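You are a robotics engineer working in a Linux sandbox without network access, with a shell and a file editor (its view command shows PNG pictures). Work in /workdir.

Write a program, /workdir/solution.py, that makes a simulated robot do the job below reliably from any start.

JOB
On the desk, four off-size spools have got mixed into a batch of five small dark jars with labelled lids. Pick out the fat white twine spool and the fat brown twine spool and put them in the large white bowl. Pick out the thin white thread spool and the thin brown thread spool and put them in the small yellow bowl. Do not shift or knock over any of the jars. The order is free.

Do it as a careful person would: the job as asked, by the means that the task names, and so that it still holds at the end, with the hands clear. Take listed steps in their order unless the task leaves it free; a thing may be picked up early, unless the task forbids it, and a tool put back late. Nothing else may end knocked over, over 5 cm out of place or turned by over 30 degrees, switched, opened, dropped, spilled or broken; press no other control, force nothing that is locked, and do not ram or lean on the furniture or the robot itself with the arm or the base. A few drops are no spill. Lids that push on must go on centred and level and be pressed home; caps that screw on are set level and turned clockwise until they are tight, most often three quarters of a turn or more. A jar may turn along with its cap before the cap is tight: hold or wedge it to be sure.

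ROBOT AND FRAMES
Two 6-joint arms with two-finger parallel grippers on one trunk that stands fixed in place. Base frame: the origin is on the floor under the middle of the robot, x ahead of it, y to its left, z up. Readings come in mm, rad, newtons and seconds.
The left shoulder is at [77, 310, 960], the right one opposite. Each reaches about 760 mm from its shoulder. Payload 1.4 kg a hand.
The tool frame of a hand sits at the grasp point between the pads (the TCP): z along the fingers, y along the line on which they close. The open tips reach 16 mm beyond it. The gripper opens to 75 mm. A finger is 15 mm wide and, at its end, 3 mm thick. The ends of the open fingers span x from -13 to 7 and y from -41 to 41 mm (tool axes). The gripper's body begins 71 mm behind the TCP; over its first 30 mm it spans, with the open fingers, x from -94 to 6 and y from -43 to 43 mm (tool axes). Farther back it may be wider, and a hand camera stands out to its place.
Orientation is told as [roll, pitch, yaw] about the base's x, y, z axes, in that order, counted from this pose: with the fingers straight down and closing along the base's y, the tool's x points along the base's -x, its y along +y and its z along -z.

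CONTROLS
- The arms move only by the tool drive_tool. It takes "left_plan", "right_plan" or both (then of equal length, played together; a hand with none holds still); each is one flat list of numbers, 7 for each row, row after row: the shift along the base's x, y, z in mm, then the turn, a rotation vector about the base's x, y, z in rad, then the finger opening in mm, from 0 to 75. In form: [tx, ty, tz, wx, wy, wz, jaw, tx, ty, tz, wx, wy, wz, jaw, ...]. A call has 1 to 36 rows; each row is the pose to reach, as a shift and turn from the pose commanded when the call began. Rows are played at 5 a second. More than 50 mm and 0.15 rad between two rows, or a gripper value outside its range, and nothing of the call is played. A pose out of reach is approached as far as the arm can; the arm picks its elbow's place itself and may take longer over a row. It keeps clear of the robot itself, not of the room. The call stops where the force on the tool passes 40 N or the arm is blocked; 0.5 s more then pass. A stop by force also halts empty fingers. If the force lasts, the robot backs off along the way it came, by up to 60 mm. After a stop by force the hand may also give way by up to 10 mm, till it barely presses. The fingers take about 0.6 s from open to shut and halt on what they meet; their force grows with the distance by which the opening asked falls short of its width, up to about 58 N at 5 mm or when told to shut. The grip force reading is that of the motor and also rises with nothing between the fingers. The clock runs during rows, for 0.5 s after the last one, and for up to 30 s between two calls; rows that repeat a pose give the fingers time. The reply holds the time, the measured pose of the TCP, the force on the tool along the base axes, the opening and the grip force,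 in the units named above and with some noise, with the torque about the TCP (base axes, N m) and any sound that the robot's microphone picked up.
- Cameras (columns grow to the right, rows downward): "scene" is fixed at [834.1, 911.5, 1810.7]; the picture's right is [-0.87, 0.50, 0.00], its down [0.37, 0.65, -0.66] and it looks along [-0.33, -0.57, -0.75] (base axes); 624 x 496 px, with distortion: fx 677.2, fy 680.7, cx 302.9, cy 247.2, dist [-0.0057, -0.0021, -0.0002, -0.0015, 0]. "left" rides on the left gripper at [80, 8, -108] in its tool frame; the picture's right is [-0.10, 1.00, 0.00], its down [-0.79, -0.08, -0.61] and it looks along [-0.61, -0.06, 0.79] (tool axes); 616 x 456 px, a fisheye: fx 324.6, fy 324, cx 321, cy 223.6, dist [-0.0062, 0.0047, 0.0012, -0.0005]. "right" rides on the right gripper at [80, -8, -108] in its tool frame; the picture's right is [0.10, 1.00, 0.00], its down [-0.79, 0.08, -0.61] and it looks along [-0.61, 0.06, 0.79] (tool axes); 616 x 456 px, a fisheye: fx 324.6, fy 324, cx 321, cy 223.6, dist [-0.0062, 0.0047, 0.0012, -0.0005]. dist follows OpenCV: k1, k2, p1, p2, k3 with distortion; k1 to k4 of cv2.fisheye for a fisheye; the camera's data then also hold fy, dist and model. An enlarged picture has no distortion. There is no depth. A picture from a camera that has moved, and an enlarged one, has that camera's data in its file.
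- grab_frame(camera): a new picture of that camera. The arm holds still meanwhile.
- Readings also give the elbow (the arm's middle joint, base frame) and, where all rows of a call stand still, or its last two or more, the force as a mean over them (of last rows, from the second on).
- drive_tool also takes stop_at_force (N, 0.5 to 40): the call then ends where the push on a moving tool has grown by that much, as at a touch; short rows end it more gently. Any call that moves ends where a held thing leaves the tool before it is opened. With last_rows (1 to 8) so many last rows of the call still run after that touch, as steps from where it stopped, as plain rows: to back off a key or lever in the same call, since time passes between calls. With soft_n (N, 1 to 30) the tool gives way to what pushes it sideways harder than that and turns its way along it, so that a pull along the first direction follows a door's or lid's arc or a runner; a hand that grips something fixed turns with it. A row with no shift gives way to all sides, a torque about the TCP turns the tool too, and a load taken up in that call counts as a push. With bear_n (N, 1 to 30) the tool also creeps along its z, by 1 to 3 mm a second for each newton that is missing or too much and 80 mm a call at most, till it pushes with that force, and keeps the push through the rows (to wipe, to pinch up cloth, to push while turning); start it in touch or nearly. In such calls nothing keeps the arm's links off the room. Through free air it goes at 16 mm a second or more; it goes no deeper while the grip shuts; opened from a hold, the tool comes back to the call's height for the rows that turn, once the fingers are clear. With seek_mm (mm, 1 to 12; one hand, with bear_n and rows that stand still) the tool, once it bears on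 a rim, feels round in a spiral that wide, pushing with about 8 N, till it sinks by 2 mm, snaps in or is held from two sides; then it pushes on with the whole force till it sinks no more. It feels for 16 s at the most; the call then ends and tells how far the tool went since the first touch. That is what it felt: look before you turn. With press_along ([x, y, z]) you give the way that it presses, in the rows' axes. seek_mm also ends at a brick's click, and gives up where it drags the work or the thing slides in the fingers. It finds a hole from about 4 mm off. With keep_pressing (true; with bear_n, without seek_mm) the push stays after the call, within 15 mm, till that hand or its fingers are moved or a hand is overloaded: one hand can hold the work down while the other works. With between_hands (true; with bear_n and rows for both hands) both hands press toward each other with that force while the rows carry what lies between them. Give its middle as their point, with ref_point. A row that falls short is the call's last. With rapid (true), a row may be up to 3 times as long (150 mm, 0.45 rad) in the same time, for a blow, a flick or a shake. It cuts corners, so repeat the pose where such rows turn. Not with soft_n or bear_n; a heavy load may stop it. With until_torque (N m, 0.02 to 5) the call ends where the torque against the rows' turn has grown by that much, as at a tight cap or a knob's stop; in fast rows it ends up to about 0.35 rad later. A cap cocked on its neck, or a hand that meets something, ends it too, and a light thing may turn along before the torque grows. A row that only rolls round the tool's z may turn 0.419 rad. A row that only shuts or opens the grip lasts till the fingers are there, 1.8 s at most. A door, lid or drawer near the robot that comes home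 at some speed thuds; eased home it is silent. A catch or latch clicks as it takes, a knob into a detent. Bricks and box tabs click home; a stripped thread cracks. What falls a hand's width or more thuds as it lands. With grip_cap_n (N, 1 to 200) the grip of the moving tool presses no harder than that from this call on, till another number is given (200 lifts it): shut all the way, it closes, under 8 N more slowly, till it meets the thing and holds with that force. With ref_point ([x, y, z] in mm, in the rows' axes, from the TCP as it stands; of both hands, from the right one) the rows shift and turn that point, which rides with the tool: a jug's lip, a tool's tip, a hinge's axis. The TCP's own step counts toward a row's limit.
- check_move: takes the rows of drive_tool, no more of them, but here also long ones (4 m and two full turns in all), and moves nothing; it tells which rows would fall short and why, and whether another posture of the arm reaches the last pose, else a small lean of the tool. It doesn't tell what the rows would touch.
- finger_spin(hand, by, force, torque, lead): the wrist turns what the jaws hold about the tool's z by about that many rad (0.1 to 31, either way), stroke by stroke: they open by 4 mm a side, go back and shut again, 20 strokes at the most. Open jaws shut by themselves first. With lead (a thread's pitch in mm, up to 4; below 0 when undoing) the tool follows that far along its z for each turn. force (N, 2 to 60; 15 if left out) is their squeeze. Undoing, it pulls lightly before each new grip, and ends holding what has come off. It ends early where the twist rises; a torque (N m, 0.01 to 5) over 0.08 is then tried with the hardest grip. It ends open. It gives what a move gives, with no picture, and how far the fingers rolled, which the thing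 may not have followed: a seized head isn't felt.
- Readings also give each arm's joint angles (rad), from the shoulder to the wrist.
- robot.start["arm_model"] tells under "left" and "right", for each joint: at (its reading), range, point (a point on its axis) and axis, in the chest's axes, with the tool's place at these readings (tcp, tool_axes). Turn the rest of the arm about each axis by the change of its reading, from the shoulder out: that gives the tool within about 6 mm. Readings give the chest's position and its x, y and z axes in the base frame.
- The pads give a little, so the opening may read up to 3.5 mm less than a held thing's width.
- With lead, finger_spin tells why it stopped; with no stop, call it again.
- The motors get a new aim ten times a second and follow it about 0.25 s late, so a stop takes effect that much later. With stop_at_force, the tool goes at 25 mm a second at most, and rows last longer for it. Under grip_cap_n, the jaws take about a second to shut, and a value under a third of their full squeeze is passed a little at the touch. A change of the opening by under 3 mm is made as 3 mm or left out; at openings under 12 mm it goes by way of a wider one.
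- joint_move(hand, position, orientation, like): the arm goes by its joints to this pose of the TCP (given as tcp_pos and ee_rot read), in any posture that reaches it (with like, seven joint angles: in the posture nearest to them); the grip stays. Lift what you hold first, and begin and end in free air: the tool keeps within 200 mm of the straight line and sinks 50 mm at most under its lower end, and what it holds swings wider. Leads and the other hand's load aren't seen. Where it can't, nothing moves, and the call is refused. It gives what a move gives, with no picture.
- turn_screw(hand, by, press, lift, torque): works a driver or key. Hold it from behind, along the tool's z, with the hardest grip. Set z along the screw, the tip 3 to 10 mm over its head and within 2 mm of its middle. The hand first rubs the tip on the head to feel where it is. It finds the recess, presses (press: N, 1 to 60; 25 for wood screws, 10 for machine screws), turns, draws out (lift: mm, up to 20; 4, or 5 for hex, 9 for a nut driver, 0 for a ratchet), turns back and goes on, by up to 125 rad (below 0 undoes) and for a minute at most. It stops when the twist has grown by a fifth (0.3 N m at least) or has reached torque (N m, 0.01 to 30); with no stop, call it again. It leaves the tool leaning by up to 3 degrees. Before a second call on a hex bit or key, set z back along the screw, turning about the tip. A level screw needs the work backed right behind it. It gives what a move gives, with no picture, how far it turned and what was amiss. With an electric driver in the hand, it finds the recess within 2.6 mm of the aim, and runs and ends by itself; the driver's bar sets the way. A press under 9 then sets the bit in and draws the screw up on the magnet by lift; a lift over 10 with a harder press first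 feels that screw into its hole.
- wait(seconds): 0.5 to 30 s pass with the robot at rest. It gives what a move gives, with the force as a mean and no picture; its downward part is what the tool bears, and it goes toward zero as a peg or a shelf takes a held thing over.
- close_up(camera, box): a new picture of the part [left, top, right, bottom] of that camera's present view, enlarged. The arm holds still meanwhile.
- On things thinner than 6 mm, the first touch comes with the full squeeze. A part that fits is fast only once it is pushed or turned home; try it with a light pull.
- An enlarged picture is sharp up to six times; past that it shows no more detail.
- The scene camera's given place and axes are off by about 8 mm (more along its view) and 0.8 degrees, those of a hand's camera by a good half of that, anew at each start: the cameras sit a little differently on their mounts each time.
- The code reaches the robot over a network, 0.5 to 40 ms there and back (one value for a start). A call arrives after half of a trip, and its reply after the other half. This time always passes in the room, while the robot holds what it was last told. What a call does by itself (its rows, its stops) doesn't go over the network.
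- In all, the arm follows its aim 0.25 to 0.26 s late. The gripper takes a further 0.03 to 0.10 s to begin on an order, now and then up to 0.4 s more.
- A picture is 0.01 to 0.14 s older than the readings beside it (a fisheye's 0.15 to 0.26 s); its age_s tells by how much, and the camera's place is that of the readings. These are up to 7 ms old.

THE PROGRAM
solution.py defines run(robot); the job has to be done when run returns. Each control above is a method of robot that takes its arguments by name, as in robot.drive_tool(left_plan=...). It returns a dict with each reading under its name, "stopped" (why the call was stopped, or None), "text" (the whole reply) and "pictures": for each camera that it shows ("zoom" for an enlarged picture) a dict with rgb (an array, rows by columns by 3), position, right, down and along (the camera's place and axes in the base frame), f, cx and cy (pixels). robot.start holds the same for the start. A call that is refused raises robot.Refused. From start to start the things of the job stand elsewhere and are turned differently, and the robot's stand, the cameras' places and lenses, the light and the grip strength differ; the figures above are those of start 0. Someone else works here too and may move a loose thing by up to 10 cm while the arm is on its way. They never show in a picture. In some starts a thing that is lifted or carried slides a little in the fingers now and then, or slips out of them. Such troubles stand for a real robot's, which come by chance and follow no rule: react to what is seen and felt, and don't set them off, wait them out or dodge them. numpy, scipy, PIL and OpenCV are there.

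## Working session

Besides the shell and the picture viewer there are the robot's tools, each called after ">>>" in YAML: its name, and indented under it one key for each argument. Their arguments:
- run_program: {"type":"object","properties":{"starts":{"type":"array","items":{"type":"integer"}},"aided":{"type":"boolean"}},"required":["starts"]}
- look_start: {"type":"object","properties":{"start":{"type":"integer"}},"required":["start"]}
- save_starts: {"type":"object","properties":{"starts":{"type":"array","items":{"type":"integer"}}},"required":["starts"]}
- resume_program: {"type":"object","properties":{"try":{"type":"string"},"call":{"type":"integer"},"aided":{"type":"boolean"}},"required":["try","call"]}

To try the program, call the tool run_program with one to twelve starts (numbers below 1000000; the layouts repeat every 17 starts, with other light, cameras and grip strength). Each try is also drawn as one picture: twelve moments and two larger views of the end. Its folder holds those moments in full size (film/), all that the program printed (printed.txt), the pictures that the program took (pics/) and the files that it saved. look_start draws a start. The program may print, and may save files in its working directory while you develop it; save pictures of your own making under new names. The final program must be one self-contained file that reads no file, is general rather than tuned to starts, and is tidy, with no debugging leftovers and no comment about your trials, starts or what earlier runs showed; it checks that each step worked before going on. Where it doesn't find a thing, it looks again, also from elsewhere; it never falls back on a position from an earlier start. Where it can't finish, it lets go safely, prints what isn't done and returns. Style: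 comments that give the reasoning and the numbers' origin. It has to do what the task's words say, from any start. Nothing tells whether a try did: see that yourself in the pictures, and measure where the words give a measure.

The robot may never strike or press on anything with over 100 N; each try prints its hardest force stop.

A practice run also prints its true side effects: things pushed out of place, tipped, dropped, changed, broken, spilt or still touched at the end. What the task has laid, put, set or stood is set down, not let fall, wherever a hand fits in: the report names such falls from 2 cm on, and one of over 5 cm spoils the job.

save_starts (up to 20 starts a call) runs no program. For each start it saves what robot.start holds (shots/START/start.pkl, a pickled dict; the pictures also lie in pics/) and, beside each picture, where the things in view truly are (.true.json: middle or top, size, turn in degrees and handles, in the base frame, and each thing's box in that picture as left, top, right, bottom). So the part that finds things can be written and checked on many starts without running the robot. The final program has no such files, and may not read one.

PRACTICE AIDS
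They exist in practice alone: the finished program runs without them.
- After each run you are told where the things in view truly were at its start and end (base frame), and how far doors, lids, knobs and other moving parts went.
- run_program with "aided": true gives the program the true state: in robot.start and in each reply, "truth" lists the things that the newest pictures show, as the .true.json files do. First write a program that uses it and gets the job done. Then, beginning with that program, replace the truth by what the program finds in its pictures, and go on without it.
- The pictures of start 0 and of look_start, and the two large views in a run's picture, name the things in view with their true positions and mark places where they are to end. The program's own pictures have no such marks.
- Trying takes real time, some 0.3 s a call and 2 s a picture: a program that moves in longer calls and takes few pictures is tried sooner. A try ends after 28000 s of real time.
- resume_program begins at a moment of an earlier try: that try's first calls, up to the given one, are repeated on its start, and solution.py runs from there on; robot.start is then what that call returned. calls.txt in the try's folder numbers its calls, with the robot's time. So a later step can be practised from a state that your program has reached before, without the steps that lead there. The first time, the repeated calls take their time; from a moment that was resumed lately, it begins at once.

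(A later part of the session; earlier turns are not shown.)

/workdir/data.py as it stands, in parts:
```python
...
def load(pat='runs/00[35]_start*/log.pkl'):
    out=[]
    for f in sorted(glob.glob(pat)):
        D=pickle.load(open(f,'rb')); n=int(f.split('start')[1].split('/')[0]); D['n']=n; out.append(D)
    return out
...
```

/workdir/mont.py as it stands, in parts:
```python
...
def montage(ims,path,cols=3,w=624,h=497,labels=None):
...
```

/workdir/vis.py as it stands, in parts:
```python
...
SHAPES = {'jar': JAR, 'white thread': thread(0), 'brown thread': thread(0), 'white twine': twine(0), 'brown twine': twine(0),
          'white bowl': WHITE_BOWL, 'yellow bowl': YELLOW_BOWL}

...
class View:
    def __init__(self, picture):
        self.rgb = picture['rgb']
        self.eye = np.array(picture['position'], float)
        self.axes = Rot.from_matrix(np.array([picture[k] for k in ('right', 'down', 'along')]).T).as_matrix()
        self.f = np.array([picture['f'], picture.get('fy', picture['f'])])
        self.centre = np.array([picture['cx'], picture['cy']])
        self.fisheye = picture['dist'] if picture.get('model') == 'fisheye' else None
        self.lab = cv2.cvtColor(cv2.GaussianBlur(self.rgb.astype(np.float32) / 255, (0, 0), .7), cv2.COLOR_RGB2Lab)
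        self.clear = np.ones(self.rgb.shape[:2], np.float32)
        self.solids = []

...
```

View /workdir/tmp/a.png

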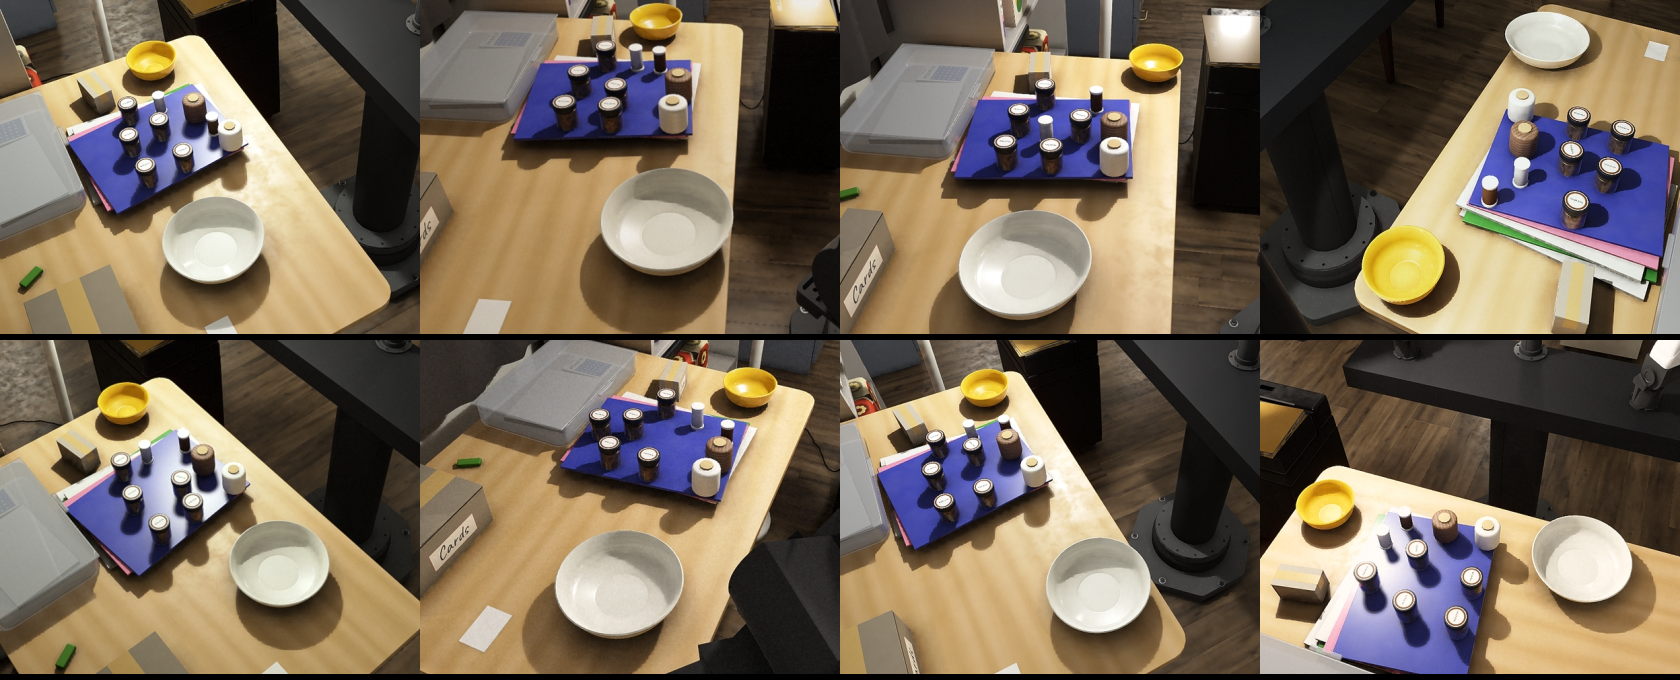

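```bash
cd /workdir; cat > p1.py <<'EOF'
"""Sort four spools out of a batch of jars: the twine into the white bowl, the thread into the yellow.

All things of the job are round and of known size, so their outlines are fitted to the pictures.
The scene camera gives a first map of the desk. The joint readings are too rough to work between
the jars (some mm and up to 6 degrees off), so before every close move the hand's camera is fitted
to that map too. That tells where the fingers truly are, and whether a thing has been moved.

Lengths are in mm and angles in rad, in the base frame unless said otherwise.
"""
from collections import namedtuple

import cv2
import numpy as np
from scipy.spatial.transform import Rotation

UP = np.array([0., 0., 1.])
DESK_Z = 760.                          # the desk's top
FOLDER_Z = 791.                        # the top of the blue folder on which the batch stands
AREA = (360., -540., 860., 540.)       # x0, y0, x1, y1: the part of the desk that the arms can serve


def unit(v):
    return v / np.maximum(np.linalg.norm(v, axis=-1, keepdims=True), 1e-9)


def dot(a, b):
    return (a * b).sum(-1)


def turn(rotation_vector):
    return Rotation.from_rotvec(rotation_vector).as_matrix()


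def turn_between(axes_from, axes_to):
    return Rotation.from_matrix(axes_to @ np.swapaxes(axes_from, -1, -2)).as_rotvec()


def heading(yaw):
    return np.stack([np.cos(yaw), np.sin(yaw), 0 * yaw], -1)


def grid(area, step):
    x, y = np.meshgrid(np.arange(area[0], area[2], step), np.arange(area[1], area[3], step), indexing='ij')
    return np.stack([x, y], -1)


def square(centre, half):
    return centre[0] - half, centre[1] - half, centre[0] + half, centre[1] + half


# ---------------------------------------------------------------------------------------------
# What the things look like

# Boxes in (L, a, b) of CIE Lab, with a and b in percent of L + 16 so that shade hardly changes them.
# A white wall gets a wider box than a white top, as it takes on the tint of the desk or the folder.
COLOURS = {
    'white': ((30, -5, -8), (101, 6, 14)),
    'white wall': ((20, -6, -30), (101, 12, 30)),
    'black': ((0, -10, -40), (20, 18, 25)),
    'tan': ((20, -9, 18), (101, 16, 48)),
    'brown': ((6, 8, 8), (76, 34, 52)),
    'dark brown': ((2, 15, 8), (42, 40, 65)),
    'yellow': ((15, -18, 50), (101, 38, 95)),
    'blue': ((3, 12, -130), (90, 80, -30)),
}
LIGHT, DARK, EITHER = 1, -1, 0         # how the inner side of an edge compares with the outer

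Edges = namedtuple('Edges', 'place along out shade shown')


def colour_match(lab, name):
    """1 inside the colour's box, fading out over about 5 units."""
    low, high = COLOURS[name]
    c = np.concatenate([lab[..., :1], 100 * lab[..., 1:] / (lab[..., :1] + 16)], -1)
    return np.exp(-((c - np.clip(c, low, high)) ** 2).sum(-1) / 5 ** 2)


class Shape:
    """A solid of revolution, with sizes measured in enlarged pictures.

    profile: (radius, height) corners from the middle of the foot, outward and up, to the middle of the top.
    lines:   {corner: shade} for circles that show as an edge wherever they face the camera.
    rims:    {corner: shade} for circles that show only as part of the silhouette.
    walls:   {corner: shade} for the silhouette of the wall that rises from that corner.
    patches: (colour, corner, fraction of the way to the next corner) where the colour is tested.
    hollow:  a bowl's inside, as (radius, height) corners.
    """

    def __init__(self, profile, lines, rims, walls, patches, hollow=None):
        self.profile = np.array(profile, float)
        self.lines, self.rims, self.walls, self.patches = lines, rims, walls, patches
        self.hollow = None if hollow is None else np.array(hollow, float)
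        self.radius, self.height = self.profile.max(0)
        self.slopes = unit(np.diff(self.profile, axis=0))
        self.spacing = np.sqrt(self.radius)     # between edge points: 20 to 60 of them round a thing

    def _frame(self, middle, axis, eye):
        """For n poses: a function that places (radius, height, angle from the eye's side), and the eye's (r, h)."""
        foot = middle - axis * self.height / 2
        eye_h = dot(eye - foot, axis)[:, None]
        flat = eye - foot - eye_h * axis
        near = unit(flat)
        side = np.cross(axis, near)

        def put(r, h, angle):
            out = np.cos(angle)[..., None] * near[:, None] + np.sin(angle)[..., None] * side[:, None]
            return foot[:, None] + np.asarray(h)[..., None] * axis[:, None] + np.asarray(r)[..., None] * out, out
        return put, np.linalg.norm(flat, axis=1)[:, None] + 1e-6, eye_h

    def _facing(self, face, r, h, angle, eye_r, eye_h):
        """The cosine between a face's normal and the way to the eye."""
        dr, dh = self.slopes[face]
        return (dh * (eye_r * np.cos(angle) - r) - dr * (eye_h - h)) / np.hypot(eye_r, eye_h - h)

    def edges(self, middle, axis, eye):
        """The m edge points of each of n poses, as seen from the eye; every field is (n, m) or (n, m, 3)."""
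        put, eye_r, eye_h = self._frame(middle, axis, eye)
        parts = []
        for corner, shade in {**self.lines, **self.rims}.items():
            r, h = self.profile[corner]
            angle = np.linspace(0, 2 * np.pi, int(2 * np.pi * r / self.spacing), endpoint=False)
            below, above = (self._facing(face, r, h, angle, eye_r, eye_h) > 0 for face in (corner - 1, corner))
            place, out = put(r, h, angle)
            shown = below != above
            if corner in self.lines:
                shown |= below & (self._facing(corner, r, h, angle, eye_r, eye_h) > .1)
            parts.append((place, np.cross(axis[:, None], out), out, np.full(shown.shape, shade), shown))
        for corner, shade in self.walls.items():
            (r, h0), (_, h1) = self.profile[corner:corner + 2]
            h = np.arange(h0 + self.spacing / 2, h1, self.spacing)
            angle = np.arccos(np.minimum(r / eye_r, 1)) * np.repeat([-1, 1], len(h))
            place, out = put(r, np.tile(h, 2), angle)
            parts.append((place, axis[:, None] + 0 * out, out, np.full(angle.shape, shade), abs(angle) > .3))
        return Edges(*(np.concatenate(field, 1) for field in zip(*parts)))

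    def colour_points(self, middle, axis, eye):
        """For each patch: its colour, its points (n, 5, 3) and which of them face the eye."""
        put, eye_r, eye_h = self._frame(middle, axis, eye)
        for colour, corner, fraction in self.patches:
            r, h = self.profile[corner] + fraction * (self.profile[corner + 1] - self.profile[corner])
            angle = np.linspace(-1, 1, 5) * (.7 if self.slopes[corner, 1] else 2.5)
            yield colour, put(r, h, angle)[0], self._facing(corner, r, h, angle, eye_r, eye_h) > .25


def thread_spool(colour):
    """Thread between two white flanges."""
    return Shape([(0, 0), (13.3, 0), (13.3, 3), (11.8, 3), (11.8, 49), (13.3, 49), (13.3, 52), (0, 52)],
                 {6: LIGHT}, {1: LIGHT}, {3: EITHER}, [('white', 6, .5), (colour, 3, .35), (colour, 3, .7)])


def twine_spool(top, wall):
    """A ball of twine with round shoulders; its tan core stands out by 4 mm."""
    return Shape([(0, 0), (21, 0), (24.3, 4), (24.3, 54), (21, 58), (11.3, 58), (11.3, 62), (0, 62)],
                 {6: EITHER}, {1: EITHER, 2: EITHER, 3: EITHER, 4: EITHER}, {2: EITHER},
                 [('tan', 6, .5), (top, 4, .3), (wall, 2, .35), (wall, 2, .7)])


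def bowl(radius, height, colour, hollow):
    """To the cameras a bowl is its rim and the colour within it."""
    return Shape([(0, 0), (.5 * radius, 0), (.85 * radius, .45 * height), (radius, height), (0, height)],
                 {3: EITHER}, {}, {}, [(colour, 3, .15), (colour, 3, .3)], hollow)


SHAPES = {
    # A jar is told by its black lid and the white middle of its label.
    'jar': Shape([(0, 0), (19, 0), (19, 39), (20.5, 39), (20.5, 51), (13.4, 51), (0, 51)],
                 {5: LIGHT}, {4: DARK}, {3: DARK}, [('white', 5, .35), ('black', 3, .5)]),
    'white thread spool': thread_spool('white wall'),
    'brown thread spool': thread_spool('dark brown'),
    'white twine spool': twine_spool('white', 'white wall'),
    'brown twine spool': twine_spool('brown', 'brown'),
    'white bowl': bowl(94, 52, 'white wall', [(0, 6), (38, 6), (62, 13), (79, 27), (90, 52)]),
    'yellow bowl': bowl(59.7, 51, 'yellow', [(0, 6), (24, 6), (39, 13), (50, 27), (56, 51)]),
}


class Thing:
    def __init__(self, name, middle, axis=UP):
        self.name, self.shape = name, SHAPES[name]
        self.middle, self.axis = np.array(middle, float), np.array(axis, float)

    @property
    def is_bowl(self):
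        return self.shape.hollow is not None

    @property
    def upright(self):
        return self.axis[2] > .8

    def edges(self, eye):
        return Edges(*(field[0] for field in self.shape.edges(self.middle[None], self.axis[None], eye)))

    def rings(self):
        """The profile's corners swept round the axis: (corners, 20, 3)."""
        u = unit(np.cross(self.axis, UP if abs(self.axis[2]) < .9 else [1., 0., 0.]))
        angle = np.linspace(0, 2 * np.pi, 20, endpoint=False)[:, None]
        out = np.cos(angle) * u + np.sin(angle) * np.cross(self.axis, u)
        r, h = self.shape.profile.T[..., None, None]
        return self.middle + (h - self.shape.height / 2) * self.axis + r * out

    def top_at(self, xy):
        """The height of its upper surface over these places, 0 beside it."""
        shape, d = self.shape, xy - self.middle[:2]
        if self.upright:
            r = np.linalg.norm(d, axis=-1)
            h = np.interp(r, *shape.hollow.T) if self.is_bowl else shape.height
            lean = (1 - self.axis[2] ** 2) ** .5 * shape.height / 2
            return np.where(r < shape.radius + lean, self.middle[2] - shape.height / 2 + h, 0)
        way = unit(self.axis[:2])
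        along, across = d @ way, d @ [-way[1], way[0]]
        bulge = np.sqrt(np.maximum(shape.radius ** 2 - across ** 2, 0))
        return np.where((abs(along) < shape.height / 2) & (bulge > 0), self.middle[2] + along * self.axis[2] + bulge, 0)


# ---------------------------------------------------------------------------------------------
# Fitting outlines to pictures

def sample(image, uv, border=cv2.BORDER_REPLICATE):
    """The image's values at any array of pixel places (folded into rows, as cv2.remap limits their length)."""
    flat = uv.reshape(-1, 2).astype(np.float32)
    folded = np.resize(flat, (len(flat) // 1024 + 1, 1024, 2))
    values = cv2.remap(image, folded, None, cv2.INTER_LINEAR, borderMode=border)
    return values.reshape(-1, *image.shape[2:])[:len(flat)].reshape(uv.shape[:-1] + image.shape[2:])


class View:
    """A picture and its camera, whose pose (eye, axes) can be corrected by fitting."""

    def __init__(self, picture):
        self.eye = np.array(picture['position'], float)
        self.axes = Rotation.from_matrix(np.array([picture[k] for k in ('right', 'down', 'along')]).T).as_matrix()
        self.f = np.array([picture['f'], picture.get('fy', picture['f'])])
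        self.centre = np.array([picture['cx'], picture['cy']])
        self.fisheye = picture['dist'] if picture.get('model') == 'fisheye' else None
        smooth = cv2.GaussianBlur(picture['rgb'].astype(np.float32) / 255, (0, 0), .7)
        self.lab = cv2.cvtColor(smooth, cv2.COLOR_RGB2Lab)
        self.blind = np.zeros(self.lab.shape[:2], np.uint8)     # 1 where the robot is in the way
        self._fields = {}

    def lens(self, c):
        if self.fisheye is None:
            return self.centre + self.f * c[..., :2] / np.maximum(c[..., 2:], 1)
        r = np.hypot(c[..., 0], c[..., 1]) + 1e-9
        angle = np.arctan2(r, c[..., 2])
        bent = angle * np.polyval([*self.fisheye[::-1], 1], angle ** 2)
        return self.centre + self.f * c[..., :2] * (bent / r)[..., None]

    def project(self, points):
        return self.lens((points - self.eye) @ self.axes)

    def move(self, change, pivot):
        """Shift the camera by change[:3] and turn it by change[3:] about the pivot."""
        self.eye = pivot + turn(change[3:]) @ (self.eye - pivot) + change[:3]
        self.axes = turn(change[3:]) @ self.axes

    def paint(self, image, points, value):
        corners = np.clip(self.project(points.reshape(-1, 3)), -3000, 3000).round().astype(np.int32)
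        cv2.fillConvexPoly(image, cv2.convexHull(corners), value)

    def range_to(self, middle):
        """Of two things on a desk, the one that is nearer in plan hides the other."""
        return np.linalg.norm((middle - self.eye)[..., :2], axis=-1) + 1

    def cover(self, things):
        """For each pixel the range of the nearest of these things; 0 for the robot and the picture's margin."""
        layers = []
        for thing in things:
            hull = np.zeros_like(self.blind)
            self.paint(hull, thing.rings(), 1)
            if thing.is_bowl:                   # only its near wall hides anything
                self.paint(hull, thing.rings()[-2], 0)
            layers.append((hull, self.range_to(thing.middle) - thing.is_bowl * thing.shape.radius))
        cover = np.where(self.blind, 0, 1e4).astype(np.float32)
        for hull, distance in layers:
            cover[(hull > 0) & (cover > distance)] = distance
        return cv2.erode(cover, np.ones((5, 5)), borderValue=0)

    def sees(self, cover, uv, middle, shape):
        own = self.range_to(middle) - (shape.hollow is not None) * shape.radius
        return sample(cover, uv, cv2.BORDER_CONSTANT) > np.maximum(own[..., None] - .5, .5)

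    def edge_pixels(self, edges):
        """Where edge points lie in the picture, and their outward normals there."""
        uv = self.project(edges.place)
        along = unit(self.project(edges.place + edges.along) - uv)
        normal = np.stack([along[..., 1], -along[..., 0]], -1)
        return uv, normal * np.sign(dot(normal, self.project(edges.place + edges.out) - uv))[..., None]

    def edge_support(self, uv, normal, shade, blur):
        """Near 1 on an edge that runs and is shaded as expected, however faint; near 0 elsewhere.

        A blur of some pixels lets an edge be felt from that far off.
        """
        if not self._fields:
            gx, gy = (cv2.Sobel(self.lab, cv2.CV_32F, dx, 1 - dx, scale=1 / 8) for dx in (1, 0))
            xx, yy, xy = dot(gx, gx), dot(gy, gy), dot(gx, gy)
            total = xx + yy + 1.5 ** 2          # slopes under 1.5 Lab units a pixel are grain
            crest = np.sqrt((xx + yy) / (cv2.dilate(xx + yy, np.ones((5, 5))) + 1e-3))
            self._fields[0] = crest[..., None] * np.dstack(
                [(xx - yy) / total, 2 * xy / total, gx[..., 0] / np.sqrt(total), gy[..., 0] / np.sqrt(total)])
        if blur not in self._fields:
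            self._fields[blur] = cv2.GaussianBlur(self._fields[0], (0, 0), blur)
        field, nx, ny = sample(self._fields[blur], uv), normal[..., 0], normal[..., 1]
        runs = field[..., 0] * (nx * nx - ny * ny) + field[..., 1] * 2 * nx * ny
        return np.where(shade == EITHER, runs, (runs - shade * dot(field[..., 2:], normal)) / 2)

    def nearest_edges(self, uv, normal, shade, reach):
        """How many pixels along each normal the nearest fitting edge lies, and a weight for its strength."""
        offsets = np.arange(-reach - 1.5, reach + 1.6, .5)
        line = sample(self.lab, uv[:, None] + offsets[:, None] * normal[:, None])
        slope = (line[:, 4:] - line[:, :-4]) / 2
        strength = np.linalg.norm(slope, axis=2) * (slope[..., 0] * shade[:, None] <= 0)
        before, here, after, offsets = strength[:, :-2], strength[:, 1:-1], strength[:, 2:], offsets[3:-3]
        merit = (here >= before) * (here > after) * here / (here + 4) * np.exp(-2 * (offsets / reach) ** 2)
        best = np.arange(len(uv)), merit.argmax(1)
        between = .25 * (after - before)[best] / np.maximum((2 * here - before - after)[best], 1e-3)
        weight = (merit[best] > 0) * here[best] ** 2 / (here[best] ** 2 + 2 ** 2)
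        return offsets[best[1]] + np.clip(between, -.5, .5), weight

    def seen_edges(self, things, others=()):
        """The edge points of the things that nothing hides, and the index of each point's thing."""
        cover, parts = self.cover([*things, *others]), []
        for thing in things:
            edges = thing.edges(self.eye)
            seen = edges.shown & self.sees(cover, self.project(edges.place), thing.middle, thing.shape)
            parts.append([field[seen] for field in edges])
        owner = np.repeat(np.arange(len(things)), [len(part[0]) for part in parts])
        return Edges(*(np.concatenate(field) for field in zip(*parts))), owner

    def colour_score(self, shape, middle, axis, cover):
        """How well n poses of a shape match in colour; a hidden patch counts as a fair match."""
        score = np.ones(len(middle))
        for colour, points, facing in shape.colour_points(middle, axis, self.eye):
            uv = self.project(points)
            seen = facing & self.sees(cover, uv, middle, shape)
            score *= ((seen * colour_match(sample(self.lab, uv), colour)).sum(1) + .45) / (seen.sum(1) + .5)
        return score

    def edge_score(self, shape, middle, axis, cover, blur=0):
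        """How well n poses of a shape match in outline, and the share of each outline that is in sight."""
        edges = shape.edges(middle, axis, self.eye)
        uv, normal = self.edge_pixels(edges)
        seen = edges.shown & self.sees(cover, uv, middle, shape)
        support = self.edge_support(uv, normal, edges.shade, blur)
        count, whole = seen.sum(1), edges.shown.sum(1)
        return (seen * support).sum(1) / (.8 * count + .2 * whole + 1), count / np.maximum(whole, 1)

    def judge(self, thing, others):
        """The thing's score where it is thought to be (0 to 1), and the share of it that is in sight."""
        pose = thing.shape, thing.middle[None], thing.axis[None], self.cover(others)
        outline, in_sight = self.edge_score(*pose)
        return float(outline[0] * np.sqrt(self.colour_score(*pose)[0])), float(in_sight[0])

    def align(self, edges, pivot, spread):
        """Search the camera's pose, about `spread` round the present one, by breeding the best guesses."""
        rng = np.random.default_rng(0)
        normal = self.edge_pixels(edges)[1]
        pool = rng.normal(size=(3000, 6)) * spread
        for blur in (6, 4, 4, 2.5, 2.5, 1.5, 1.5):
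            local = ((edges.place - pivot - pool[:, None, :3]) @ turn(pool[:, 3:]) + pivot - self.eye) @ self.axes
            uv = self.lens(local)
            free = sample(1 - self.blind, uv, cv2.BORDER_CONSTANT)
            score = (self.edge_support(uv, normal, edges.shade, blur) * free).sum(1)
            best = pool[np.argsort(-score * np.exp(-.01 * ((pool / spread) ** 2).sum(1)))[:60]]
            a, b, c = rng.integers(len(best), size=(3, 700))
            stir = rng.normal(size=(700, 6)) * spread * blur / 100
            pool = np.vstack([best, best[a // 2] + (best[b] - best[c]) / 2 + stir])
        self.move(best[0], pivot)

    def refine(self, edges_now, things, prior, pivot):
        """Move the camera and the things until the outlines lie on the picture's edges.

        This is a Kalman update, repeated while the search for edges narrows. The unknowns are a shift and a
        turn of the camera and then of each thing; prior is their covariance, and the new one is returned.
        """
        total, identity = np.zeros(len(prior)), np.eye(len(prior))
        for reach in (5, 4, 3, 3, 2, 2):
            edges, owner = edges_now()
            uv, normal = self.edge_pixels(edges)
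            miss, weight = self.nearest_edges(uv, normal, edges.shade, reach)
            pull = np.stack([dot(self.project(edges.place + step) - uv, normal) for step in np.eye(3)], 1)
            slopes = np.hstack([-pull, -np.cross(edges.place - pivot, pull)] + [
                np.hstack([pull, np.cross(edges.place - thing.middle, pull)]) * (owner == i)[:, None]
                for i, thing in enumerate(things)])
            change = 0 * total
            for _ in range(3):
                # Stray edges count less (Cauchy); 2 px a point allows for errors that neighbours share.
                trust = weight / (1 + ((miss - slopes @ change) / (.35 * reach)) ** 2) / 2 ** 2
                information = slopes.T @ (trust[:, None] * slopes)
                posterior = np.linalg.solve(identity + prior @ information, prior)
                change = posterior @ (slopes.T @ (trust * miss) + information @ total) - total
            total += change
            self.move(change[:6], pivot)
            for thing, part in zip(things, change[6:].reshape(-1, 6)):
                thing.middle, thing.axis = thing.middle + part[:3], turn(part[3:]) @ thing.axis
        return (posterior + posterior.T) / 2

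    def find(self, name, middle, axis, others, slack, count=4):
        """The best few matches for a thing among the given poses, refined, as (score, thing), best first."""
        shape, cover = SHAPES[name], self.cover(others)
        uv = self.project(middle)
        inside = ((uv > -20) & (uv < np.add(self.blind.shape[::-1], 20))).all(1)
        middle, axis = middle[inside], axis[inside]
        colour = self.colour_score(shape, middle, axis, cover)
        likely = np.flatnonzero(colour > .15)
        if not len(likely):
            return []
        middle, axis, colour = middle[likely], axis[likely], colour[likely]
        # Blur by about 1.5 mm, half the step between the poses.
        blur = float(np.clip(round(1.5 * self.f[0] / np.median(np.linalg.norm(middle - self.eye, axis=1))), 1, 4))
        batches = np.array_split(np.arange(len(middle)), len(middle) // 3000 + 1)
        score = np.concatenate([self.edge_score(shape, middle[b], axis[b], cover, blur)[0] for b in batches])
        score *= np.sqrt(colour)
        found = []
        while len(found) < count and score.max() > .02:
            best = score.argmax()
            score[np.linalg.norm(middle - middle[best], axis=1) < 10] = 0
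            thing = Thing(name, middle[best], axis[best])
            prior = np.diag(np.r_[np.zeros(6), slack] ** 2)
            self.refine(lambda: self.seen_edges([thing], others), [thing], prior, self.eye)
            found.append((self.judge(thing, others)[0], thing))
        return sorted(found, key=lambda match: -match[0])
EOF
cat > data2.py <<'EOF'
import pickle,glob,numpy as np,cv2
from p1 import *
DOWN=np.diag([-1.,1.,-1.])
NAMES={'white twine':'white twine spool','brown twine':'brown twine spool','white thread':'white thread spool','brown thread':'brown thread spool'}
def fits():
    import vis
    for n,l in pickle.load(open('tmp/fits.pkl','rb')):
        v=View(l['pic']); v.eye,v.axes=l['fit']
        TT=[Thing(NAMES.get(t.kind,t.kind),t.middle) for t in l['TT']]
        if l['cam']!='scene':
            r=l['read']; s=l['cam']; P=np.array(r[s+'_tcp_pos']); R=Rotation.from_euler('xyz',r[s+'_ee_rot']).as_matrix()@DOWN; jaw=r[s+'_gripper_width']
            v0=View(l['pic'])
            for sg in(-1,1):
                pts=np.array([[x,sg*(jaw/2+y),16-s] for s,xs,t in((0,(-6,6),3),(28,(-30,6),7),(76,(-95,6),24),(90,(-95,6),24)) for x in xs for y in (0,t)])
                v0.paint(v.blind,P+pts@R.T,1)
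            v.blind[335:]=1; v.blind=cv2.dilate(v.blind,np.ones((11,11)))
        yield n,l,v,TT
EOF
cat > t4.py <<'EOF'
from data2 import *
import time
from collections import defaultdict
S=defaultdict(list); t0=time.time(); k=0
for n,l,v,TT in fits():
    if l['tag'] not in('mat','survey','low'): continue
    k+=1
    if l['tag']=='low' and k%2: continue
    for t in TT[4:]:
        others=[u for u in TT if u is not t]
        sc,vis=v.judge(t,others)
        if vis<.35: continue
        xy=grid(square(t.middle+[.7,1.1,0],130),3).reshape(-1,2); z=t.middle[2]
        free=np.all([np.linalg.norm(xy-u.middle[:2],axis=1)>u.shape.radius+t.shape.radius-4 for u in others],0); xy=xy[free]
        m=np.c_[xy,0*xy[:,0]+z]
        F=v.find(t.name,m,np.tile(UP,(len(m),1)),others,[3,3,0,0,0,0])
        tp=[s for s,u in F if np.linalg.norm(u.middle-t.middle)<4]; fp=[s for s,u in F if np.linalg.norm(u.middle-t.middle)>=4]
        S[(l['cam']=='scene',t.name)].append((sc,max(tp,default=0),max(fp,default=0)))
        if max(tp,default=0)<max(fp,default=0)+.1 or sc<.35: print(n,l['cam'],l['tag'],t.name,'vis %.2f sc %.2f'%(vis,sc),[(round(s,2),(u.middle-t.middle)[:2].round().tolist()) for s,u in F[:3]])
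for k in sorted(S):
    a=np.array(S[k]); print(k,len(a),'judge',np.percentile(a[:,0],[0,10,50]).round(2),'found',np.percentile(a[:,1],[0,10,50]).round(2),'fp',np.percentile(a[:,2],[50,90,100]).round(2))
print(time.time()-t0)
EOF
python3 t4.py
```

```text
12 scene mat white bowl vis 0.35 sc 0.36 [(0.18, [26.0, -5.0]), (0.13, [3.0, -45.0]), (0.11, [10.0, -30.0])]
12 left survey yellow bowl vis 1.00 sc 0.73 [(0.79, [-1.0, 1.0]), (0.74, [-2.0, 3.0]), (0.64, [-2.0, -3.0])]
12 left low yellow bowl vis 0.83 sc 0.56 [(0.65, [-1.0, 3.0]), (0.56, [-0.0, -7.0]), (0.4, [7.0, -3.0])]
12 right low brown twine spool vis 0.55 sc 0.27 [(0.28, [-1.0, -1.0]), (0.19, [41.0, 20.0]), (0.16, [-12.0, -6.0])]
8 left survey white thread spool vis 0.42 sc 0.32 [(0.37, [0.0, -1.0]), (0.2, [-7.0, 9.0]), (0.18, [14.0, -18.0])]
8 left low white thread spool vis 0.56 sc 0.34 [(0.34, [-0.0, 0.0]), (0.22, [9.0, -33.0]), (0.2, [-10.0, -12.0])]
0 left survey yellow bowl vis 0.73 sc 0.64 [(0.72, [-3.0, 1.0]), (0.7, [-4.0, 2.0]), (0.4, [4.0, 6.0])]
0 left low jar vis 0.38 sc 0.30 [(0.3, [-0.0, 0.0]), (0.11, [9.0, -4.0]), (0.1, [9.0, 17.0])]
0 left low white twine spool vis 0.37 sc 0.42 [(0.1, [61.0, 33.0]), (0.09, [42.0, 27.0]), (0.08, [38.0, 5.0])]
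0 right low white bowl vis 0.45 sc 0.40 [(0.52, [-2.0, -5.0]), (0.34, [1.0, 2.0]), (0.22, [-9.0, 3.0])]
11 left survey yellow bowl vis 0.35 sc 0.44 [(0.52, [-5.0, 6.0]), (0.46, [1.0, -2.0]), (0.26, [-18.0, 79.0])]
11 left low yellow bowl vis 0.69 sc 0.55 [(0.6, [-1.0, 2.0]), (0.55, [6.0, -4.0]), (0.42, [9.0, -11.0])]
13 right survey white twine spool vis 0.52 sc 0.33 [(0.33, [2.0, 4.0]), (0.28, [-2.0, -5.0]), (0.08, [-11.0, 2.0])]
13 right low jar vis 0.38 sc 0.30 [(0.3, [0.0, 0.0]), (0.23, [86.0, 46.0]), (0.09, [-7.0, 9.0])]
13 right low white bowl vis 1.00 sc 0.55 [(0.66, [-1.0, -4.0]), (0.59, [-3.0, -7.0]), (0.43, [3.0, 4.0])]
14 left survey jar vis 1.00 sc 0.34 [(0.34, [0.0, 0.0]), (0.13, [-48.0, 102.0]), (0.13, [-102.0, -72.0])]
14 left survey white thread spool vis 0.86 sc 0.35 [(0.36, [-1.0, 1.0]), (0.3, [69.0, -92.0]), (0.23, [78.0, -102.0])]
14 left low yellow bowl vis 1.00 sc 0.75 [(0.77, [0.0, 1.0]), (0.68, [1.0, 4.0]), (0.51, [3.0, -6.0])]
16 left low white thread spool vis 0.86 sc 0.30 [(0.32, [-1.0, 1.0]), (0.2, [-6.0, -129.0]), (0.13, [112.0, -59.0])]
16 right low white bowl vis 0.82 sc 0.76 [(0.77, [-1.0, -1.0]), (0.68, [-3.0, -4.0]), (0.58, [2.0, -5.0])]
3 left survey yellow bowl vis 0.50 sc 0.50 [(0.62, [-4.0, 3.0]), (0.41, [2.0, -4.0]), (0.3, [2.0, 11.0])]
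3 left low brown thread spool vis 0.47 sc 0.40 [(0.42, [-0.0, 1.0]), (0.33, [-6.0, 12.0]), (0.12, [56.0, -99.0])]
3 left low yellow bowl vis 0.83 sc 0.57 [(0.73, [-4.0, 5.0]), (0.56, [1.0, -1.0]), (0.44, [7.0, 6.0])]
3 right survey white bowl vis 1.00 sc 0.54 [(0.71, [-1.0, -4.0]), (0.69, [-2.0, -6.0]), (0.49, [-2.0, 2.0])]
4 left low white twine spool vis 0.52 sc 0.35 [(0.46, [-1.0, -1.0]), (0.07, [19.0, 9.0]), (0.05, [-72.0, -90.0])]
4 right survey white bowl vis 0.92 sc 0.65 [(0.68, [-1.0, -1.0]), (0.6, [-2.0, -4.0]), (0.54, [2.0, -3.0])]
9 left survey white bowl vis 0.43 sc 0.64 [(0.09, [42.0, 51.0]), (0.09, [48.0, 60.0]), (0.07, [31.0, 33.0])]
9 left low jar vis 0.62 sc 0.32 [(0.34, [0.0, -1.0]), (0.28, [-33.0, -24.0]), (0.26, [-27.0, -33.0])]
9 left low yellow bowl vis 1.00 sc 0.75 [(0.76, [-0.0, 1.0]), (0.69, [-2.0, 5.0]), (0.54, [4.0, -6.0])]
(False, 'brown thread spool') 34 judge [0.4  0.46 0.59] found [0.42 0.47 0.6 ] fp [0.2  0.37 0.42]
(False, 'brown twine spool') 40 judge [0.27 0.46 0.64] found [0.28 0.55 0.67] fp [0.21 0.36 0.52]
(False, 'jar') 34 judge [0.3  0.34 0.46] found [0.3  0.34 0.46] fp [0.18 0.29 0.35]
(False, 'white bowl') 23 judge [0.4  0.51 0.64] found [0.   0.5  0.67] fp [0.35 0.59 0.71]
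(False, 'white thread spool') 31 judge [0.3  0.35 0.58] found [0.32 0.36 0.59] fp [0.27 0.33 0.4 ]
(False, 'white twine spool') 37 judge [0.33 0.4  0.58] found [0.   0.43 0.62] fp [0.18 0.38 0.44]
(False, 'yellow bowl') 34 judge [0.43 0.48 0.63] found [0.   0.47 0.67] fp [0.36 0.69 0.74]
(True, 'brown thread spool') 10 judge [0.5  0.56 0.6 ] found [0.53 0.56 0.6 ] fp [0.21 0.31 0.4 ]
(True, 'brown twine spool') 10 judge [0.47 0.48 0.56] found [0.47 0.47 0.56] fp [0.22 0.28 0.29]
(True, 'jar') 10 judge [0.5  0.54 0.6 ] found [0.5  0.55 0.6 ] fp [0.12 0.17 0.22]
(True, 'white bowl') 1 judge [0.36 0.36 0.36] found [0. 0. 0.] fp [0.18 0.18 0.18]
(True, 'white thread spool') 10 judge [0.43 0.44 0.54] found [0.43 0.43 0.54] fp [0.26 0.33 0.34]
(True, 'white twine spool') 10 judge [0.41 0.42 0.52] found [0.52 0.55 0.61] fp [0.28 0.38 0.4 ]
(True, 'yellow bowl') 7 judge [0.61 0.63 0.69] found [0.62 0.64 0.7 ] fp [0.33 0.38 0.4 ]
98.30946183204651
```

```bash
cd /workdir; cat > t5.py <<'EOF'
from data2 import *; from mont import *
ims=[]
for n,l,v,TT in fits():
    if l['cam']=='scene' and l['tag']=='bowl' and n in (11,13,9):
        b=min([t for t in TT if t.is_bowl],key=lambda t:np.linalg.norm(v.project(t.middle)-[312,248]))
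        im=cv2.cvtColor(l['pic']['rgb'],cv2.COLOR_RGB2Lab); im[...,0]=cv2.createCLAHE(3,(4,4)).apply(im[...,0]); im=cv2.cvtColor(im,cv2.COLOR_Lab2RGB)
        a=np.linspace(0,2*np.pi,60)
        foot=b.middle-UP*b.shape.height/2
        for (r,h),col in [(b.shape.hollow[1],(255,0,0)),(b.shape.profile[2],(0,0,255)),(b.shape.profile[1],(0,255,255)),(b.shape.profile[3],(0,255,0))]:
            for uv in v.project(foot+h*UP+r*heading(a)): cv2.circle(im,tuple((uv*16).round().astype(int)),14,col,-1,cv2.LINE_AA,4)
        ims.append(im)
montage(ims,'tmp/a.png',3)
EOF
python3 t5.py
```

```text
(no output)
```

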